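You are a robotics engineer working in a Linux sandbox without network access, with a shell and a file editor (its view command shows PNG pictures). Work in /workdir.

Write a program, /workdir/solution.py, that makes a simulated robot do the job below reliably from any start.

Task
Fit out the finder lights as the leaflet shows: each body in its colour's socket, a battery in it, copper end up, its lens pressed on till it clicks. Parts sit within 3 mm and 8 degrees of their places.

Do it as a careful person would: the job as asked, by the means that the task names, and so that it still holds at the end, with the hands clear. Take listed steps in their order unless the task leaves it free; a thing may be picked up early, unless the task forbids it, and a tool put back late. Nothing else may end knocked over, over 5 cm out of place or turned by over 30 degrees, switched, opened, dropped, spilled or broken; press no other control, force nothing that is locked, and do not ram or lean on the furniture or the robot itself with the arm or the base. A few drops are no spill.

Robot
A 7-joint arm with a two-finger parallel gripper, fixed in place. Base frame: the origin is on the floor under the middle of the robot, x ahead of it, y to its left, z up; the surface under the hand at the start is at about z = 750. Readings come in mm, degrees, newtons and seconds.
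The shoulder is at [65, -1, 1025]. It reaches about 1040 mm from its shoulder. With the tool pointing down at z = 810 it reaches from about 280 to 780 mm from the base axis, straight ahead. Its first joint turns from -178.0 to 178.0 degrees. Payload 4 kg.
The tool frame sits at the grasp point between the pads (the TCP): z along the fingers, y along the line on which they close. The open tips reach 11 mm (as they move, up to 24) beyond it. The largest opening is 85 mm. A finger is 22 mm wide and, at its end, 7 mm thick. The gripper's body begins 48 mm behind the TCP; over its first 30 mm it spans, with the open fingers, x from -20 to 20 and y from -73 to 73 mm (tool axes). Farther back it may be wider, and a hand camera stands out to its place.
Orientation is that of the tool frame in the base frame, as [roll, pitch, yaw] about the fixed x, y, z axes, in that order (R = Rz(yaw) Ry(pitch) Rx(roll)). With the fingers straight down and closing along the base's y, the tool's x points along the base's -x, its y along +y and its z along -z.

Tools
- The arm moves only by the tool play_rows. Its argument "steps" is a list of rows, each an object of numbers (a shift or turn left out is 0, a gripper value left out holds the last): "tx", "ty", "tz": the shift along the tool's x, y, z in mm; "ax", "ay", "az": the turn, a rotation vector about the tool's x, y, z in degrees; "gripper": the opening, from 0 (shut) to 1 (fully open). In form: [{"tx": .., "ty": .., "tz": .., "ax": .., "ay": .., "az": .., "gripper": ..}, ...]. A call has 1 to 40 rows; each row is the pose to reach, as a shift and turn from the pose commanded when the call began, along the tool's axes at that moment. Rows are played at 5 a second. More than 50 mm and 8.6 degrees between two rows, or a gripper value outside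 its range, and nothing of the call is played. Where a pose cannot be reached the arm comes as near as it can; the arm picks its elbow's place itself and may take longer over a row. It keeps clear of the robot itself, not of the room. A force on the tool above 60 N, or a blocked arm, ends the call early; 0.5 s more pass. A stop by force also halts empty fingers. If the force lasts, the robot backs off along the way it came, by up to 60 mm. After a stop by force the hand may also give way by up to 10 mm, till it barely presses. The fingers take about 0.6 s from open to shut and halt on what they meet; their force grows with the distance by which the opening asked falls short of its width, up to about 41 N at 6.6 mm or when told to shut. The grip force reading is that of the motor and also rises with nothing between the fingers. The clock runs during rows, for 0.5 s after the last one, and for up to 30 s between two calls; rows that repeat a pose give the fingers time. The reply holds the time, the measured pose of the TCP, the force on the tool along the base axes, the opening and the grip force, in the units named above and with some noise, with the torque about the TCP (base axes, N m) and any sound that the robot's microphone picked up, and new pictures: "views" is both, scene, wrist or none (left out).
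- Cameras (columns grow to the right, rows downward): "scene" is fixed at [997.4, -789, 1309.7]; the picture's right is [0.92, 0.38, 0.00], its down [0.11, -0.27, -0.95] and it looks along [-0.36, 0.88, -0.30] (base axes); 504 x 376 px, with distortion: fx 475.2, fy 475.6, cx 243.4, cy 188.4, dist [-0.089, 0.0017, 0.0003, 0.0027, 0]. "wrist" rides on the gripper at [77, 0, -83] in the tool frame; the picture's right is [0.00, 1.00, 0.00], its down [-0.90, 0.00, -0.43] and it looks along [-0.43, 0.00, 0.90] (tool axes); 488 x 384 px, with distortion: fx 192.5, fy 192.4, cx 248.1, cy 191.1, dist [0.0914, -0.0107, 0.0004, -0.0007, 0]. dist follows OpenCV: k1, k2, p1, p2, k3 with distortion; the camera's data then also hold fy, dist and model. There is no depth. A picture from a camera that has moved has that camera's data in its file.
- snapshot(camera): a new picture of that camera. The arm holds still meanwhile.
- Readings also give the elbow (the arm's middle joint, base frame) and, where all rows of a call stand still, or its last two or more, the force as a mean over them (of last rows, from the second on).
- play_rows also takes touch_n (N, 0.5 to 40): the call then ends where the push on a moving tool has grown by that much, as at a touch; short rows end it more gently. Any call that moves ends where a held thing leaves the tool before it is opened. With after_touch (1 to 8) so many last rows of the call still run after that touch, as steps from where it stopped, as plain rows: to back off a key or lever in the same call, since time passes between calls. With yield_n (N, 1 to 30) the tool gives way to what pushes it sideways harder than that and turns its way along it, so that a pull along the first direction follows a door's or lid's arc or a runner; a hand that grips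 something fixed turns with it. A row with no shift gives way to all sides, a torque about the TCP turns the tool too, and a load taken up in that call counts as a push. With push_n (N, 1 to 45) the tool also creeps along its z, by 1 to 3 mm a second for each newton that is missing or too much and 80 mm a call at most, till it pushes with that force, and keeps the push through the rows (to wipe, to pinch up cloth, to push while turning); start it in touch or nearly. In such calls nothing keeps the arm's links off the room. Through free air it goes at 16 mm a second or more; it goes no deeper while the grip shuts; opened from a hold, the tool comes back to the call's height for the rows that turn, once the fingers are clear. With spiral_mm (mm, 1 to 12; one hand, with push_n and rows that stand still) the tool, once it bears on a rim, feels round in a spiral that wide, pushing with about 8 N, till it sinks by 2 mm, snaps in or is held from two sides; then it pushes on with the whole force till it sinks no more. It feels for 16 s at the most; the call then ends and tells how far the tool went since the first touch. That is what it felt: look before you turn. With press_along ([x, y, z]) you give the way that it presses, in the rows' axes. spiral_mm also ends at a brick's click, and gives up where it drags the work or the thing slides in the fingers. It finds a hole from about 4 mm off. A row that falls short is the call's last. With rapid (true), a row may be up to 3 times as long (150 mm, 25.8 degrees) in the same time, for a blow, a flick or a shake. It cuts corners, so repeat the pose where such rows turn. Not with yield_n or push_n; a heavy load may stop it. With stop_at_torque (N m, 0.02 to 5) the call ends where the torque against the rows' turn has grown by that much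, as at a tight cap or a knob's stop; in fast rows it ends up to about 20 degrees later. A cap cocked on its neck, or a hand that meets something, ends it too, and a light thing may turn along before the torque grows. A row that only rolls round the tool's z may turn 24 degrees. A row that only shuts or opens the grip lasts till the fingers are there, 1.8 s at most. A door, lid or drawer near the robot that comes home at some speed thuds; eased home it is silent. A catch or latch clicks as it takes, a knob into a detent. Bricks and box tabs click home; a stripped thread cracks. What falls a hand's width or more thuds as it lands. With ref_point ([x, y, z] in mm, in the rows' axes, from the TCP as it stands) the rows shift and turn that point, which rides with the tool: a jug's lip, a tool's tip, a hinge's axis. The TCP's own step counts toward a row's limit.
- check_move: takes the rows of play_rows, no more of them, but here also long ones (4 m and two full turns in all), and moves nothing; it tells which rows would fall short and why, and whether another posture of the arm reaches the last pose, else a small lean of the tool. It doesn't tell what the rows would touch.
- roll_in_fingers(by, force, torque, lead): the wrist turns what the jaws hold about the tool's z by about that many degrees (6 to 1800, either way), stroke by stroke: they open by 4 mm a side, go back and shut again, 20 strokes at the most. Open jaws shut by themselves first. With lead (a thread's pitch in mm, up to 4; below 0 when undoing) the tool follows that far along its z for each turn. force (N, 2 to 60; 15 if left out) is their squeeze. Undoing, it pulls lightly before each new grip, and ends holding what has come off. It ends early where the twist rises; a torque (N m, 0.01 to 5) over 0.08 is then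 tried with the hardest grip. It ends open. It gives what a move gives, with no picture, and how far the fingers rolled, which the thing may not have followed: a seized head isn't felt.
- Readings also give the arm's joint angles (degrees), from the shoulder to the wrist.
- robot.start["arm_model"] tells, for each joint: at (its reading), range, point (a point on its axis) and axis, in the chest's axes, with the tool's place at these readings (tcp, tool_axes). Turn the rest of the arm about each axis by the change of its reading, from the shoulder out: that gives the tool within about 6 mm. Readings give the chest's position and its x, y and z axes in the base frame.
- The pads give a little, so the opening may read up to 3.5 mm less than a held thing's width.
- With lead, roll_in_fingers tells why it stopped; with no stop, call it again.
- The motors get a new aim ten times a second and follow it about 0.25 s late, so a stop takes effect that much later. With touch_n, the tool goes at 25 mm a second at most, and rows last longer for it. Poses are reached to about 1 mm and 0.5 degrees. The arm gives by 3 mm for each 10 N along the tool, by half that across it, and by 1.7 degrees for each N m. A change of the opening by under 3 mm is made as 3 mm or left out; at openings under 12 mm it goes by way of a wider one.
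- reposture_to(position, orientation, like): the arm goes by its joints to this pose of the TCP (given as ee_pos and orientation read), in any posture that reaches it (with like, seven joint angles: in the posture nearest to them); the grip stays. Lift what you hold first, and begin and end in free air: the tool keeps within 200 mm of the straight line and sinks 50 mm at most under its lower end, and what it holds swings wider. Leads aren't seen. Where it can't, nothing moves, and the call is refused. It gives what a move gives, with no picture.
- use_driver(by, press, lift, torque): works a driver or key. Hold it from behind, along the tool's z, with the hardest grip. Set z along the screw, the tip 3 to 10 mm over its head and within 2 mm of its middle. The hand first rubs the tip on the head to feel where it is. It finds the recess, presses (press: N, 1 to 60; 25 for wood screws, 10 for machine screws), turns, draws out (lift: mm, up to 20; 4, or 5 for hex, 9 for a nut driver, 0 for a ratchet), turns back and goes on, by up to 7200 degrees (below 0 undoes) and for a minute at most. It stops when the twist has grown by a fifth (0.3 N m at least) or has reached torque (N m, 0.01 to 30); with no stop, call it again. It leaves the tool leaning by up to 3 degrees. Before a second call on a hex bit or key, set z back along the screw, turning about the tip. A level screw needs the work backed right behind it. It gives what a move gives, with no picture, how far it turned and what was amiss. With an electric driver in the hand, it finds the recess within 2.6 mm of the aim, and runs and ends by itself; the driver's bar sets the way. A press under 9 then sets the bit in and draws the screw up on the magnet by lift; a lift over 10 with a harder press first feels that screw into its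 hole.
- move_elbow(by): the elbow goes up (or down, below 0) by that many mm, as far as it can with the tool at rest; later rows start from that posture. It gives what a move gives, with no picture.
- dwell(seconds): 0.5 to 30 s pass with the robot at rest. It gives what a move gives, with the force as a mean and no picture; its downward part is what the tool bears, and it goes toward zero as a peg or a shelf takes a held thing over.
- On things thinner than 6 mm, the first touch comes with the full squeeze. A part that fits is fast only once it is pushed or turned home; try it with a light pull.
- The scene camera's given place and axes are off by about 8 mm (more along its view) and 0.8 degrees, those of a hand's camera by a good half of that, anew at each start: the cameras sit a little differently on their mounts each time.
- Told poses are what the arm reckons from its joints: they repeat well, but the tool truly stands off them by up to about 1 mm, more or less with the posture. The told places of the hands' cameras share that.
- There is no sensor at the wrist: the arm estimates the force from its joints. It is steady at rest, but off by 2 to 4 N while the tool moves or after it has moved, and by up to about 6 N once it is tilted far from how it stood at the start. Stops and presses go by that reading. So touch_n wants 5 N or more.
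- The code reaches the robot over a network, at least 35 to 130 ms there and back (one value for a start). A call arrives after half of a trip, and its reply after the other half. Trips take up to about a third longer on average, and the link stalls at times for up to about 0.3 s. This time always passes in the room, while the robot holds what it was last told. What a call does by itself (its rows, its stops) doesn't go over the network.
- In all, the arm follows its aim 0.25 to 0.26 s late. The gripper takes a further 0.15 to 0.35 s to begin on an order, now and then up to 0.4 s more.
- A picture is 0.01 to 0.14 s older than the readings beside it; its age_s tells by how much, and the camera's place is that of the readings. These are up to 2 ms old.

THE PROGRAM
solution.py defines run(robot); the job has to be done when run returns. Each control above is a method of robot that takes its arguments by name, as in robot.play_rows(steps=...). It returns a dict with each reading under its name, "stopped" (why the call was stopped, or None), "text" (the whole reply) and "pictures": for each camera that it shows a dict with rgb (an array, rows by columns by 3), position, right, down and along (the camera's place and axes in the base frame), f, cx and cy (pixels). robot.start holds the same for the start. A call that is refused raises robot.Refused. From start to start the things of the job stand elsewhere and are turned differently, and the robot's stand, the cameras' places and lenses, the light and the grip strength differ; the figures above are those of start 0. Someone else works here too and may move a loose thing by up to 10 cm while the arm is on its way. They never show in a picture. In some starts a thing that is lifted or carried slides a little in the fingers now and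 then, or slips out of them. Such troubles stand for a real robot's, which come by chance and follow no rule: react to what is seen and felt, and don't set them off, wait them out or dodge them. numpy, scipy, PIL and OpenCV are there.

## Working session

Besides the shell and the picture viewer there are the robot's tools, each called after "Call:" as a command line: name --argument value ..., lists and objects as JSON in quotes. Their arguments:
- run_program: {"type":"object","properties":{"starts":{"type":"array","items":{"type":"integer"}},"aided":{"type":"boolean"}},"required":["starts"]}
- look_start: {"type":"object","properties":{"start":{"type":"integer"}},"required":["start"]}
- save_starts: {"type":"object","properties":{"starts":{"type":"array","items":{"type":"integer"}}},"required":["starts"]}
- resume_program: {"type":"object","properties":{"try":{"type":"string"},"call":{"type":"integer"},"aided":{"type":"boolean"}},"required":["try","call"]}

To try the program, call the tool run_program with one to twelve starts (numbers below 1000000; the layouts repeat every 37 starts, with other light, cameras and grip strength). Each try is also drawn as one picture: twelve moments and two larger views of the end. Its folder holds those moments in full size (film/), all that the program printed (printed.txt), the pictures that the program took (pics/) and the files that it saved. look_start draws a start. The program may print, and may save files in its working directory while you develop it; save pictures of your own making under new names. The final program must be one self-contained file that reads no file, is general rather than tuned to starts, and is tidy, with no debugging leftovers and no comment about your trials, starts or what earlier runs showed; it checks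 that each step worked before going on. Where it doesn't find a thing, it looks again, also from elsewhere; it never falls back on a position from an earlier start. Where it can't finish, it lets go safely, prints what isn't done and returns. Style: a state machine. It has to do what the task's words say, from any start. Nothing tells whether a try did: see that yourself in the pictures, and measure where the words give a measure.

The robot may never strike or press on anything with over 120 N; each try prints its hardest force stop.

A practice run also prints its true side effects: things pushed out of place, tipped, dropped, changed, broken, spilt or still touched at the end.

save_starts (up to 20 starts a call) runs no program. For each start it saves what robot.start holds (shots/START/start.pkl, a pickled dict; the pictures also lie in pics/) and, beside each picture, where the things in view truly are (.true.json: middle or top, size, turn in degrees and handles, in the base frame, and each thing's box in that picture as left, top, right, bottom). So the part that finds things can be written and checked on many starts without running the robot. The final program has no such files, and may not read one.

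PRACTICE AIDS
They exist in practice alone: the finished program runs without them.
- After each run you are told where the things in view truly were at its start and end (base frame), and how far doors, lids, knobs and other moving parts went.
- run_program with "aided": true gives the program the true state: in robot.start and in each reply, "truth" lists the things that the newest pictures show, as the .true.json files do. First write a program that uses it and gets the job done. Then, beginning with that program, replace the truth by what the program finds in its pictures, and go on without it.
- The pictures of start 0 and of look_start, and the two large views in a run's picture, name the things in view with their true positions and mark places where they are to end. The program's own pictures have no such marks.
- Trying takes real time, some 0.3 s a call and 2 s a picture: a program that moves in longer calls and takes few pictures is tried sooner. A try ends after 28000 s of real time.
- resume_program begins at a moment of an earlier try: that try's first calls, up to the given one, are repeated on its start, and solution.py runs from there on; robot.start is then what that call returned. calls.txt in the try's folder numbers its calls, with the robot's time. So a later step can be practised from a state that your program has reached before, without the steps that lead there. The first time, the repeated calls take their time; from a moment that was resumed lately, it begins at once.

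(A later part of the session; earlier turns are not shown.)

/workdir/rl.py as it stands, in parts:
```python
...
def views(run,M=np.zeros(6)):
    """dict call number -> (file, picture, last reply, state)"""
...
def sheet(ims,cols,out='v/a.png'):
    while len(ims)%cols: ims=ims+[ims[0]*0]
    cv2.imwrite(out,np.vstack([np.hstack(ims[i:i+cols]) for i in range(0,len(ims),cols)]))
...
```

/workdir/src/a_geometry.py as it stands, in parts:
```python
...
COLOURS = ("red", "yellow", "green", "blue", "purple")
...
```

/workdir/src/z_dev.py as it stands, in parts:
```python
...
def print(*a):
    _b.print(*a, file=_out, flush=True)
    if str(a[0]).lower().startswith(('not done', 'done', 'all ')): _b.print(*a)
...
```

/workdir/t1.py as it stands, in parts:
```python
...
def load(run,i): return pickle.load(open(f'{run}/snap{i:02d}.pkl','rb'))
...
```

View /workdir/start0/pics/000_scene.png

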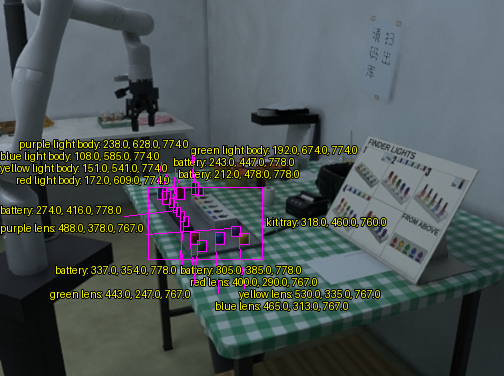

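```bash
cd /workdir && ls runs/009_start12 runs/009_start12/pics | head -40; head -50 runs/009_start12/debug.txt; cat t4.py; cat inhand.py
```

```text
runs/009_start12:
calls.txt
debug.txt
film
film.png
log.pkl
pics
printed.txt
solution.py

runs/009_start12/pics:
000_scene.json
000_scene.png
000_wrist.json
000_wrist.png
004_wrist.json
004_wrist.png
006_wrist.json
006_wrist.png
009_wrist.json
009_wrist.png
011_wrist.json
011_wrist.png
014_wrist.json
014_wrist.png
016_wrist.json
016_wrist.png
019_wrist.json
019_wrist.png
021_wrist.json
021_wrist.png
024_wrist.json
024_wrist.png
026_wrist.json
026_wrist.png
031_wrist.json
031_wrist.png
033_wrist.json
033_wrist.png
036_wrist.json
mount [-0.04  0.03  8.44  0.08 -1.03  0.46] [318.83 460.5  783.91] -45.41 0.9928352098259979
[12] survey
tray [  0. -54.] [('red body', [135.2, 572.1, 753.9], 55, 0.81), ('red lens', [363.1, 254.5, 753.9], 0, 0.85), ('yellow body', [112.0, 507.1, 753.9], -5, 0.86), ('yellow lens', [494.1, 298.9, 753.9], 0, 0.89), ('green body', [157.7, 635.6, 753.9], 125, 0.82), ('green lens', [404.8, 210.3, 753.9], 0, 0.88), ('blue body', [69.2, 548.4, 753.9], 24, 0.7), ('blue lens', [428.1, 275.2, 753.9], 0, 0.97), ('purple body', [199.9, 592.9, 753.9], -30, 0.88), ('purple lens', [451.1, 340.3, 753.9], 0, 0.95), ('battery', [207.0, 411.5, 755.9], 0, 0.94), ('battery', [237.7, 380.2, 755.9], 0, 0.91), ('battery', [268.6, 349.0, 755.9], 0, 0.9), ('battery', [174.7, 442.1, 755.9], 0, 0.89), ('battery', [299.5, 317.7, 755.9], 0, 0.84)]
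[18] approach
red body plan (54.62404977595399, 0) seen [134.1 570.5 753.9] 2.0 22.9 0.59
[20] approach
red body plan (77.49133293678624, 0) seen [134.6 570.4 753.9] 0.5 1.2 0.71
  gripped foot [-0.71 -0.87 44.7 ] d [-0.04 -0.62 -0.05] dtop [ 0.07 -0.55 -0.05] rot [ 0.1 -0.2  0.6] 0.84 24.1
  free foot [-0.93 -0.14 44.55] d [-0.21  0.73 -0.15] dtop [-0.01  0.8  -0.15] rot [ 0.1 -0.4 -0.6] 0.9 24.1
dock [318.46 459.84 783.91] -45.45 1.0
  above foot [-1.06 -0.41 44.39] d [-0.13 -0.28 -0.16] dtop [-0.23 -0.17 -0.16] rot [0.2 0.2 0.1] 0.88 24.1
  touched False left 0.4 side [0.3 0.7] [-0.1, -1.3, 3.9]
  body top [0.85 0.43 0.59] tilt 1.3 yaw 0.3 0.95
[34] approach
yellow body plan (-5.212072918955173, 0) seen [112.  505.9 753.9] 1.2 -0.1 0.75
  gripped foot [-0.51  0.52 44.4 ] d [-0.15  0.55 -0.05] dtop [-0.03  0.52 -0.05] rot [-0.  -0.2 -0.2] 0.8 24.1
  free foot [-1.17  0.24 44.19] d [-0.65 -0.28 -0.21] dtop [-0.6  -0.37 -0.21] rot [-0.2 -0.1  0.3] 0.9 24.1
dock [318.51 459.95 784.08] -45.4 1.0
  above foot [-0.94  0.2  44.2 ] d [ 0.22 -0.04  0.01] dtop [ 0.21 -0.14  0.01] rot [-0.2  0.   0.2] 0.85 24.1
  touched False left -0.1 side [0.4 0.1] [-0.3, -1.7, 5.0]
  body top [0.68 0.04 0.04] tilt 1.0 yaw 0.2 0.98
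[48] approach
green body plan (124.98849317383788, 5) seen [157.3 635.7 754.1] 0.4 -0.7 0.78
  gripped foot [-2.07 -1.12 45.26] d [-0.16 -1.28  0.11] dtop [ 0.01 -1.29  0.13] rot [-0.1 -0.3  1.2] 0.85 24.1
  free foot [-3.26  0.   45.23] d [-1.18  1.13 -0.02] dtop [-0.95  1.01  0.  ] rot [-0.2 -0.5  0.3] 0.93 24.1
dock [319.15 460.27 783.88] -45.41 1.0
  above foot [-3.37 -0.26 45.13] d [-0.11 -0.26 -0.1 ] dtop [-0.11 -0.26 -0.1 ] rot [ 0.  -0.  -0.2] 0.86 24.1
  touched False left -0.2 side [0.  0.2] [0.9, -0.9, 4.7]
  body top [0.65 0.17 0.72] tilt 1.0 yaw 1.1 0.89
[62] approach
blue body plan (24.481577975333987, 0) seen [ 69.5 548.  754. ] 0.4 0.1 0.83
  gripped foot [-0.57  0.04 44.59] d [-0.36  0.43 -0.05] dtop [-0.21  0.49 -0.05] rot [ 0.1 -0.3 -0.3] 0.85 24.1
  free foot [-0.6   0.09 44.82] d [-0.03  0.05  0.23] dtop [0.07 0.08 0.23] rot [ 0.1 -0.2 -0.1] 0.9 24.1
dock [319.11 460.47 783.74] -45.41 1.0
  above foot [-0.88 -0.16 44.65] d [-0.28 -0.25 -0.18] dtop [-0.34 -0.2  -0.18] rot [0.1 0.1 0.3] 0.85 24.1
  touched False left 0.1 side [0.3 0. ] [-0.1, -1.1, 4.0]
  body top [ 0.69 -0.18  0.7 ] tilt 1.1 yaw -1.1 0.87
[76] approach
purple body plan (-30.34240755155204, 0) seen [199.5 593.8 753.8] 1.0 0.2 0.64
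  gripped foot [-0.3   0.58 44.24] d [-0.38  0.66 -0.1 ] dtop [-0.27  0.62 -0.1 ] rot [-0.1 -0.2  0.6] 0.54 24.1
  free foot [-0.69  0.13 44.06] d [-0.4  -0.46 -0.17] dtop [-0.06 -0.48 -0.17] rot [-0.  -0.6 -0.2] 0.91 24.1
dock [319.46 460.93 784.04] -45.41 1.0
  above foot [-0.97 -0.28 44.  ] d [-0.28 -0.41 -0.07] dtop [-0.32 -0.41 -0.07] rot [-0.   0.1 -0.1] 0.82 24.1
  touched False left -0.0 side [0.4 0.2] [-0.5, -0.7, 4.9]
  body top [0.97 0.25 1.18] tilt 1.4 yaw 0.6 0.94
[90] approach
battery plan (44.58705821219997, 0) seen [175.9 442.  756. ] 1.2 -0.0 0.97
  gripped foot [ 0.21 -0.99 54.62] d [-0.03 -0.61  0.03] dtop [-0.07 -0.61  0.03] rot [-0.   0.1  0. ] 0.72 13.9
  free foot [-0.29 -0.54 55.89] d [-0.5   0.44  1.28] dtop [-0.84  0.36  1.28] rot [-0.2  0.7  0. ] 0.88 13.9
dock [318.44 460.17 784.03] -45.42 1.0
exec(open('rl.py').read())
import re
S=pickle.load(open('set.pkl','rb'))
D={}
for run in sorted(glob.glob('runs/009_*')):
    for l in open(run+'/debug.txt'):
        if ' plan ' in l: kind=l.split(' plan')[0].split()[-1]
        if l.startswith('  free'):
            D.setdefault(kind,[]).append(np.r_[np.array(re.search(r' d \[(.*?)\]',l)[1].split(),float),np.array(re.search(r'rot \[(.*?)\]',l)[1].split(),float),float(l.split()[-2])])
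for k,d in D.items():
    d=np.array(d); print(k,len(d),'med',np.median(d,0),'mad',1.48*np.median(np.abs(d-np.median(d,0)),0),'minscore',np.sort(d[:,-1])[:4])
H={}
for run,(M,dp,dy,V) in S.items():
    floor=dp[2]-30
    sv=[n for n in V if V[n][3]=='survey'][:3]; row=[]
    v=mkview(V[sv[1]],M); dock=Pose.level(dp,dy)
    white=np.median(sample(v.rgb,v.project(dock.apply(grid((-120,-72,-24,24,72,120),(-10,0,10,25),(0,))))),0)
    grey=np.median(sample(v.rgb,v.project(dock.apply(grid((-120,-72,-24,24,72,120),(-55,-65),(-30,))))),0)
    for n in (sv[0],sv[2]):
        v=mkview(V[n],M)
        for c in COLOURS:
            for kind in ('light body','lens'):
                p=true_part(V[n],f'{c} {kind}',floor)
                if p is None or np.linalg.norm(p.pose.p[:2]-v.camera.p[:2])>150: continue
                px=v.project(p.pose.apply(rings((9,15),(9,22)))); px=px[v.shows(px)]
                if len(px)<30: continue
                h=sample(v.hsv,px); h=h[h[:,1]>np.median(h[:,1])]
                H.setdefault(c,[]).append([wrap(np.median(h[:,0])) if c=='red' else np.median(h[:,0]),np.median(h[:,1]),np.median(h[:,2])])
    print(run[5:],white.round(),grey.round(),(grey/grey.mean()).round(2),end=' | ')
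print()
for c,h in H.items(): h=np.array(h); print(c,len(h),np.percentile(h,[0,5,50,95,100],axis=0).T.round(2).tolist())
exec(open('rl.py').read())
for run in sys.argv[1:]:
    print('==',run)
    V=views(run); prev=None
    for n,e in V.items():
        if e[3] not in ('grasp','align','insert') or not e[4]: continue
        T=tool_of(e[2]).inverse()
        c=[(np.linalg.norm(T.apply(t['centre'])-[0,0,25]),t) for t in e[4] if any(k in t['name'] for k in ('body','lens','battery'))]
        d,t=min(c,key=lambda a:a[0]); q=T.apply(t['centre'])
        if e[3]=='grasp': prev=q; continue
        if np.abs(q-prev).max()>1.4: print(n,e[3],t['name'],prev,'->',q,q-prev,{k:v for k,v in t.items() if k not in('name','centre','box')}, e[2]['finger_gap'],e[2]['finger_force'])
        prev=q
```

```bash
cd /workdir && cat > t5.py <<'E'
exec(open('rl.py').read())
V=views('runs/009_start12')
ks=sorted(V)
print([(k,V[k][3]) for k in ks][:20])
pick=[ks[i] for i in (1,6,7,8,9,12)]
ims=[np.clip(cv2.imread(V[k][0]).astype(float)*1.5,0,255).astype(np.uint8) for k in pick]
sheet(ims,3)
E
python3 t5.py
```

```text
[(0, ''), (3, 'find_dock'), (5, 'calibrate'), (7, 'calibrate'), (9, 'calibrate'), (11, 'calibrate'), (13, 'survey'), (15, 'survey'), (17, 'survey'), (19, 'approach'), (21, 'approach'), (25, 'grasp'), (27, 'align'), (29, 'insert'), (33, 'verify'), (35, 'approach'), (39, 'grasp'), (41, 'align'), (43, 'insert'), (47, 'verify')]
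```

View /workdir/v/a.png

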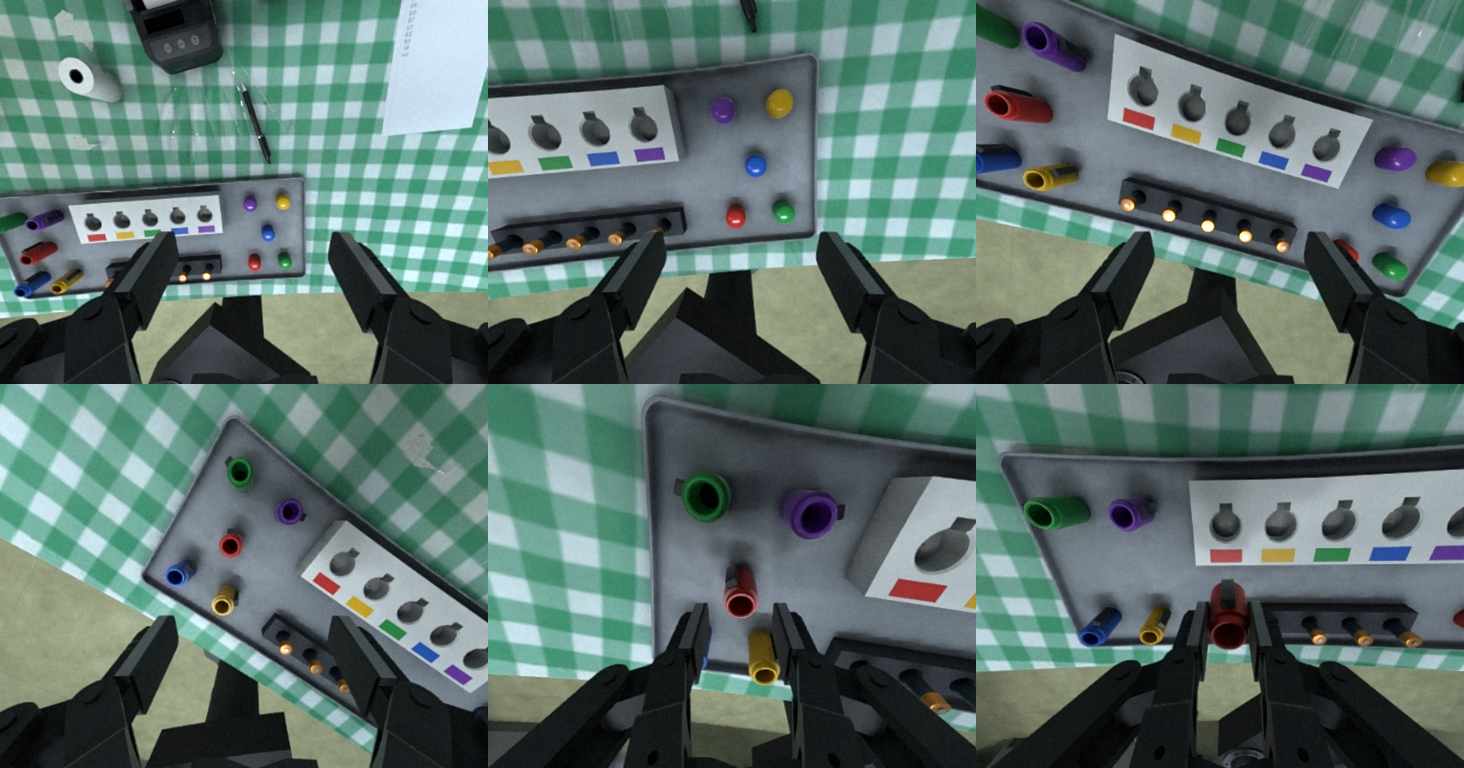

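```bash
cd /workdir && cat > t6.py <<'E'
import re,glob,numpy as np
np.set_printoptions(precision=2,suppress=True,linewidth=200)
D={}
for run in sorted(glob.glob('runs/009_*')+glob.glob('runs/008_*')):
    L=open(run+'/debug.txt').read().split('\n'); after=False
    for l in L:
        if ' plan ' in l: kind=l.split(' plan')[0].split()[-1]; after=False
        if 'touched' in l:
            after=True; D.setdefault(kind+' left',[]).append([float(re.search(r'left (\S+)',l)[1])])
        if l.startswith('dock'): D.setdefault(kind+' dock',[]).append([float(l.split()[-1])])
        if after and l.startswith('  body top'):
            D.setdefault(kind,[]).append(np.r_[np.array(re.search(r'\[(.*?)\]',l)[1].split(),float),float(l.split()[-2]),float(l.split()[-1])])
        if l.startswith('  verify'):
            D.setdefault(kind,[]).append(np.r_[np.array(re.search(r'\[(.*?)\]',l)[1].split(),float),float(l.split()[-1])])
for k,d in D.items():
    print(k,len(d),np.percentile(np.array(d),[0,5,50,95,100],axis=0).T.round(2).tolist())
E
python3 t6.py; python3 - <<'E'
import pickle
f=open('/workdir/runs/009_start12/log.pkl','rb'); e=pickle.load(f)
print({k:v for k,v in e[3]['arm_model'].items()})
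print([ (t['name'],t['centre'],t.get('size')) for t in e[3]['truth'] if not any(k in t['name'] for k in ('body','lens','battery'))])
E
```

```text
{'at': [32.74, 14.44, -10.58, 83.84, 2.65, 81.96, 136.68], 'range': [[-175.0, 175.0], [-126.0, 126.0], [-175.0, 175.0], [2.0, 145.0], [-175.0, 175.0], [-117.0, 117.0], [-175.0, 175.0]], 'point': [[60.0, 0.0, -128.4], [62.9, -4.5, 0.0], [110.5, 18.5, 203.7], [150.3, 51.5, 407.8], [296.0, 197.9, 378.9], [372.1, 270.0, 364.1], [372.0, 270.1, 196.7]], 'axis': [[0.0, 0.0, 1.0], [-0.5408, 0.8412, 0.0], [-0.2098, -0.1349, -0.9684], [-0.6811, 0.7307, 0.0458], [-0.7199, -0.6798, 0.1397], [-0.6866, 0.7271, 0.0], [0.0, -0.0001, 1.0]], 'slides': [False, False, False, False, False, False, False], 'tcp': [372.0, 270.2, 54.6], 'tool_axes': [[-1.0, -0.0007, 0.0], [-0.0007, 1.0, 0.0001], [0.0, 0.0001, -1.0]]}
[('charging dock', [319.0, 461.0, 769.0], [250.0, 72.0, 30.0])]Traceback (most recent call last):
  File "/workdir/t6.py", line 5, in <module>
    L=open(run+'/debug.txt').read().split('\n'); after=False
      ~~~~^^^^^^^^^^^^^^^^^^
FileNotFoundError: [Errno 2] No such file or directory: 'runs/008_start1/debug.txt'
```

```bash
cd /workdir && sed -i "s#open(run+'/debug.txt')#open(run+('/debug.txt' if '009' in run else '/printed.txt'))#" t6.py && python3 t6.py; python3 - <<'E'
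exec(open('/workdir/rl.py').read())
names={}
for run in sorted(glob.glob('/workdir/runs/009_*'))[:4]:
    for n,e in views(run).items():
        for t in e[4] or []: names[t['name']]=t
for k,t in names.items():
    if not any(c in k for c in COLOURS): print({a:b for a,b in t.items() if a!='box'})
E
```

```text
body dock 98 [[0.95, 0.99, 1.0, 1.0, 1.0]]
body left 98 [[-1.8, -0.3, 0.4, 14.1, 16.6]]
body 91 [[-0.27, -0.02, 0.53, 1.03, 1.29], [-0.56, -0.3, 0.17, 0.73, 1.09], [-0.57, -0.24, 1.02, 2.1, 2.56], [-1.3, -1.1, 0.1, 1.1, 1.6], [0.83, 0.87, 0.95, 0.99, 1.0]]
battery dock 55 [[0.97, 1.0, 1.0, 1.0, 1.0]]
battery left 55 [[-0.1, 0.1, 0.5, 1.2, 1.6]]
battery 55 [[-0.18, -0.12, -0.01, 0.11, 0.21], [-0.25, -0.21, -0.06, 0.11, 0.25], [-3.81, -3.47, -2.4, -1.54, -0.98], [0.53, 0.58, 0.94, 1.0, 1.0]]
lens dock 55 [[0.89, 0.97, 1.0, 1.0, 1.0]]
lens left 55 [[1.5, 1.84, 2.8, 5.16, 6.5]]
lens 55 [[-0.53, -0.47, -0.26, 0.11, 0.16], [-0.48, -0.37, -0.15, 0.3, 0.77], [0.14, 0.32, 1.15, 2.45, 2.89], [0.67, 0.7, 0.83, 0.94, 1.0]]
{'name': 'battery', 'centre': [354.0, 430.0, 798.0], 'size': [14.0, 14.0, 43.0], 'yaw': 46.0, 'tilt': 0, 'foot_top_z': [776.0, 819.0]}
{'name': 'kit tray', 'centre': [248.0, 460.0, 760.0], 'size': [560.0, 210.0, 21.0], 'yaw': -45.0, 'tilt': 0, 'foot_top_z': [750.0, 771.0]}
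{'name': 'charging dock', 'centre': [285.0, 498.0, 769.0], 'size': [250.0, 72.0, 30.0], 'yaw': -45.0, 'tilt': 0, 'foot_top_z': [754.0, 784.0]}
{'name': 'pen button', 'centre': [498.0, 403.0, 755.0], 'moves': 'slides', 'axis': [0.47, 0.88, 0.0], 'now': -0.0, 'shut_open': [0.0, 5.0]}
{'name': 'packing tape roll', 'centre': [228.0, 824.0, 776.0], 'size': [90.0, 90.0, 52.0], 'yaw': 11.0, 'tilt': 180, 'foot_top_z': [750.0, 802.0]}
{'name': 'ballpoint pen', 'centre': [532.0, 463.0, 755.0], 'size': [13.0, 11.0, 130.0], 'yaw': -28.0, 'tilt': 90, 'foot_top_z': [748.0, 762.0]}
```

```bash
cd /workdir && for r in runs/009_*/debug.txt runs/008_*/printed.txt; do grep -B4 -A1 -E "touched True left [4-7]\." $r | cut -c1-150 | grep -v "^dock\|body top" | sed "s#^#${r:9:8} #"; done | head -40; grep -h pressed runs/009_*/debug.txt | awk '{print $2}' | sort -n | tr '\n' ' '
```

```text
start11/   free foot [ 0.82  0.55 24.35] d [ 1.2  -0.57 -0.83] dtop [ 0.78 -0.56 -0.83] rot [0.  0.8 0. ] 0.94 26.4
start11/   above foot [ 0.31  0.27 24.28] d [-0.51 -0.28 -0.06] dtop [-0.53 -0.3  -0.06] rot [-0.  0.  0.] 0.69 26.4
start11/   touched True left 6.5 side [1.  0.5] [-1.0, 0.8, 3.1]
start11/     [209 insert] ['heard: snap'] [320.1, 533.9, 825.7] 26.4
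start14/   free foot [ 1.68 -1.13 26.58] d [ 1.71  0.85 -0.25] dtop [ 1.19  0.88 -0.25] rot [0.1 1.  0. ] 0.88 25.6
start14/   above foot [ 1.55 -1.18 26.57] d [-0.13 -0.05 -0.01] dtop [-0.13 -0.04 -0.01] rot [ 0.  0. -0.] 0.54 25.6
start14/   touched True left 5.0 side [-0.1  0.3] [-1.9, 0.4, 1.9]
start14/     [207 insert] ['heard: snap'] [285.8, 498.5, 828.9] 25.6
start14/ --
start14/   free foot [ 0.42 -0.91 25.12] d [ 1.19  0.05 -0.75] dtop [ 0.88  0.06 -0.75] rot [ 0.   0.6 -0. ] 0.85 25.6
start14/   above foot [ 0.12 -0.85 25.1 ] d [-0.29  0.07 -0.02] dtop [-0.29  0.09 -0.02] rot [ 0.  0. -0.] 0.57 25.6
start14/   touched True left 5.6 side [0.4 0.8] [-2.2, -0.6, 1.1]
start14/     [239 insert] ['heard: snap'] [354.9, 432.1, 827.2] 25.6
start8/d   free foot [ 1.07 -0.65 25.83] d [ 0.87 -0.67 -1.52] dtop [ 0.11 -0.67 -1.51] rot [0.  1.5 0. ] 1.0 25.7
start8/d   above foot [ 0.89 -0.56 25.8 ] d [-0.18  0.09 -0.03] dtop [-0.19  0.12 -0.03] rot [ 0.1  0.  -0. ] 0.86 25.7
start8/d   touched True left 4.5 side [0.3 0.4] [-2.5, 0.9, 0.9]
start8/d     [189 insert] ['heard: snap'] [215.1, 567.4, 827.0] 25.7
start9/d   above foot [ 0.51 -1.11 25.29] d [ 0.06 -0.13 -0.01] dtop [ 0.05 -0.14 -0.01] rot [-0.  0.  0.] 0.51 25.5
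start9/d     [243 insert] ['heard: snap'] [554.4, 155.3, 831.5] 25.5
start9/d   touched True left 5.1 side [0.6 0.9] [-0.8, -0.4, -0.6]
start9/d   pressed 1.1 [-5.8, -0.8, 22.9] False
start5/p   tight foot [-0.52  1.09 26.42] d [-0.07 -0.22 -0.21] dtop [-0.12 -0.24 -0.21] rot [-0.   0.1  0. ] 0.83 25.5
start5/p   above foot [-0.71  1.15 26.33] d [-0.19  0.06 -0.09] dtop [-0.21  0.06 -0.09] rot [ 0.  0. -0.] 0.57 25.5
start5/p   touched True left 4.5 side [ 0.2 -0.3] [1.3, 0.3, 0.3]
start5/p     [244 insert] ['heard: snap'] [557.8, 154.4, 826.2] 25.5
start7/p   tight foot [ 0.41  0.12 25.97] d [ 0.44 -0.07 -0.25] dtop [ 0.32 -0.09 -0.25] rot [-0.   0.2  0. ] 1.0 25.6
start7/p   above foot [ 0.45  0.31 25.95] d [ 0.04  0.19 -0.03] dtop [ 0.03  0.17 -0.03] rot [-0.  0.  0.] 0.62 25.6
start7/p   touched True left 5.3 side [0.8 0.4] [-0.4, -1.6, 0.9]
start7/p     [174 insert] ['heard: snap'] [288.2, 566.1, 827.9] 25.6
0.1 0.3 0.5 0.5 0.7 0.7 0.9 1.0 1.1 1.1 1.1 1.2 1.2 1.2 1.2 1.2 1.2 1.2 1.3 1.3 1.3 1.3 1.3 1.3 1.4 1.4 1.4 1.4 1.4 1.5 1.5 1.5 1.6 1.6 2.0 
```

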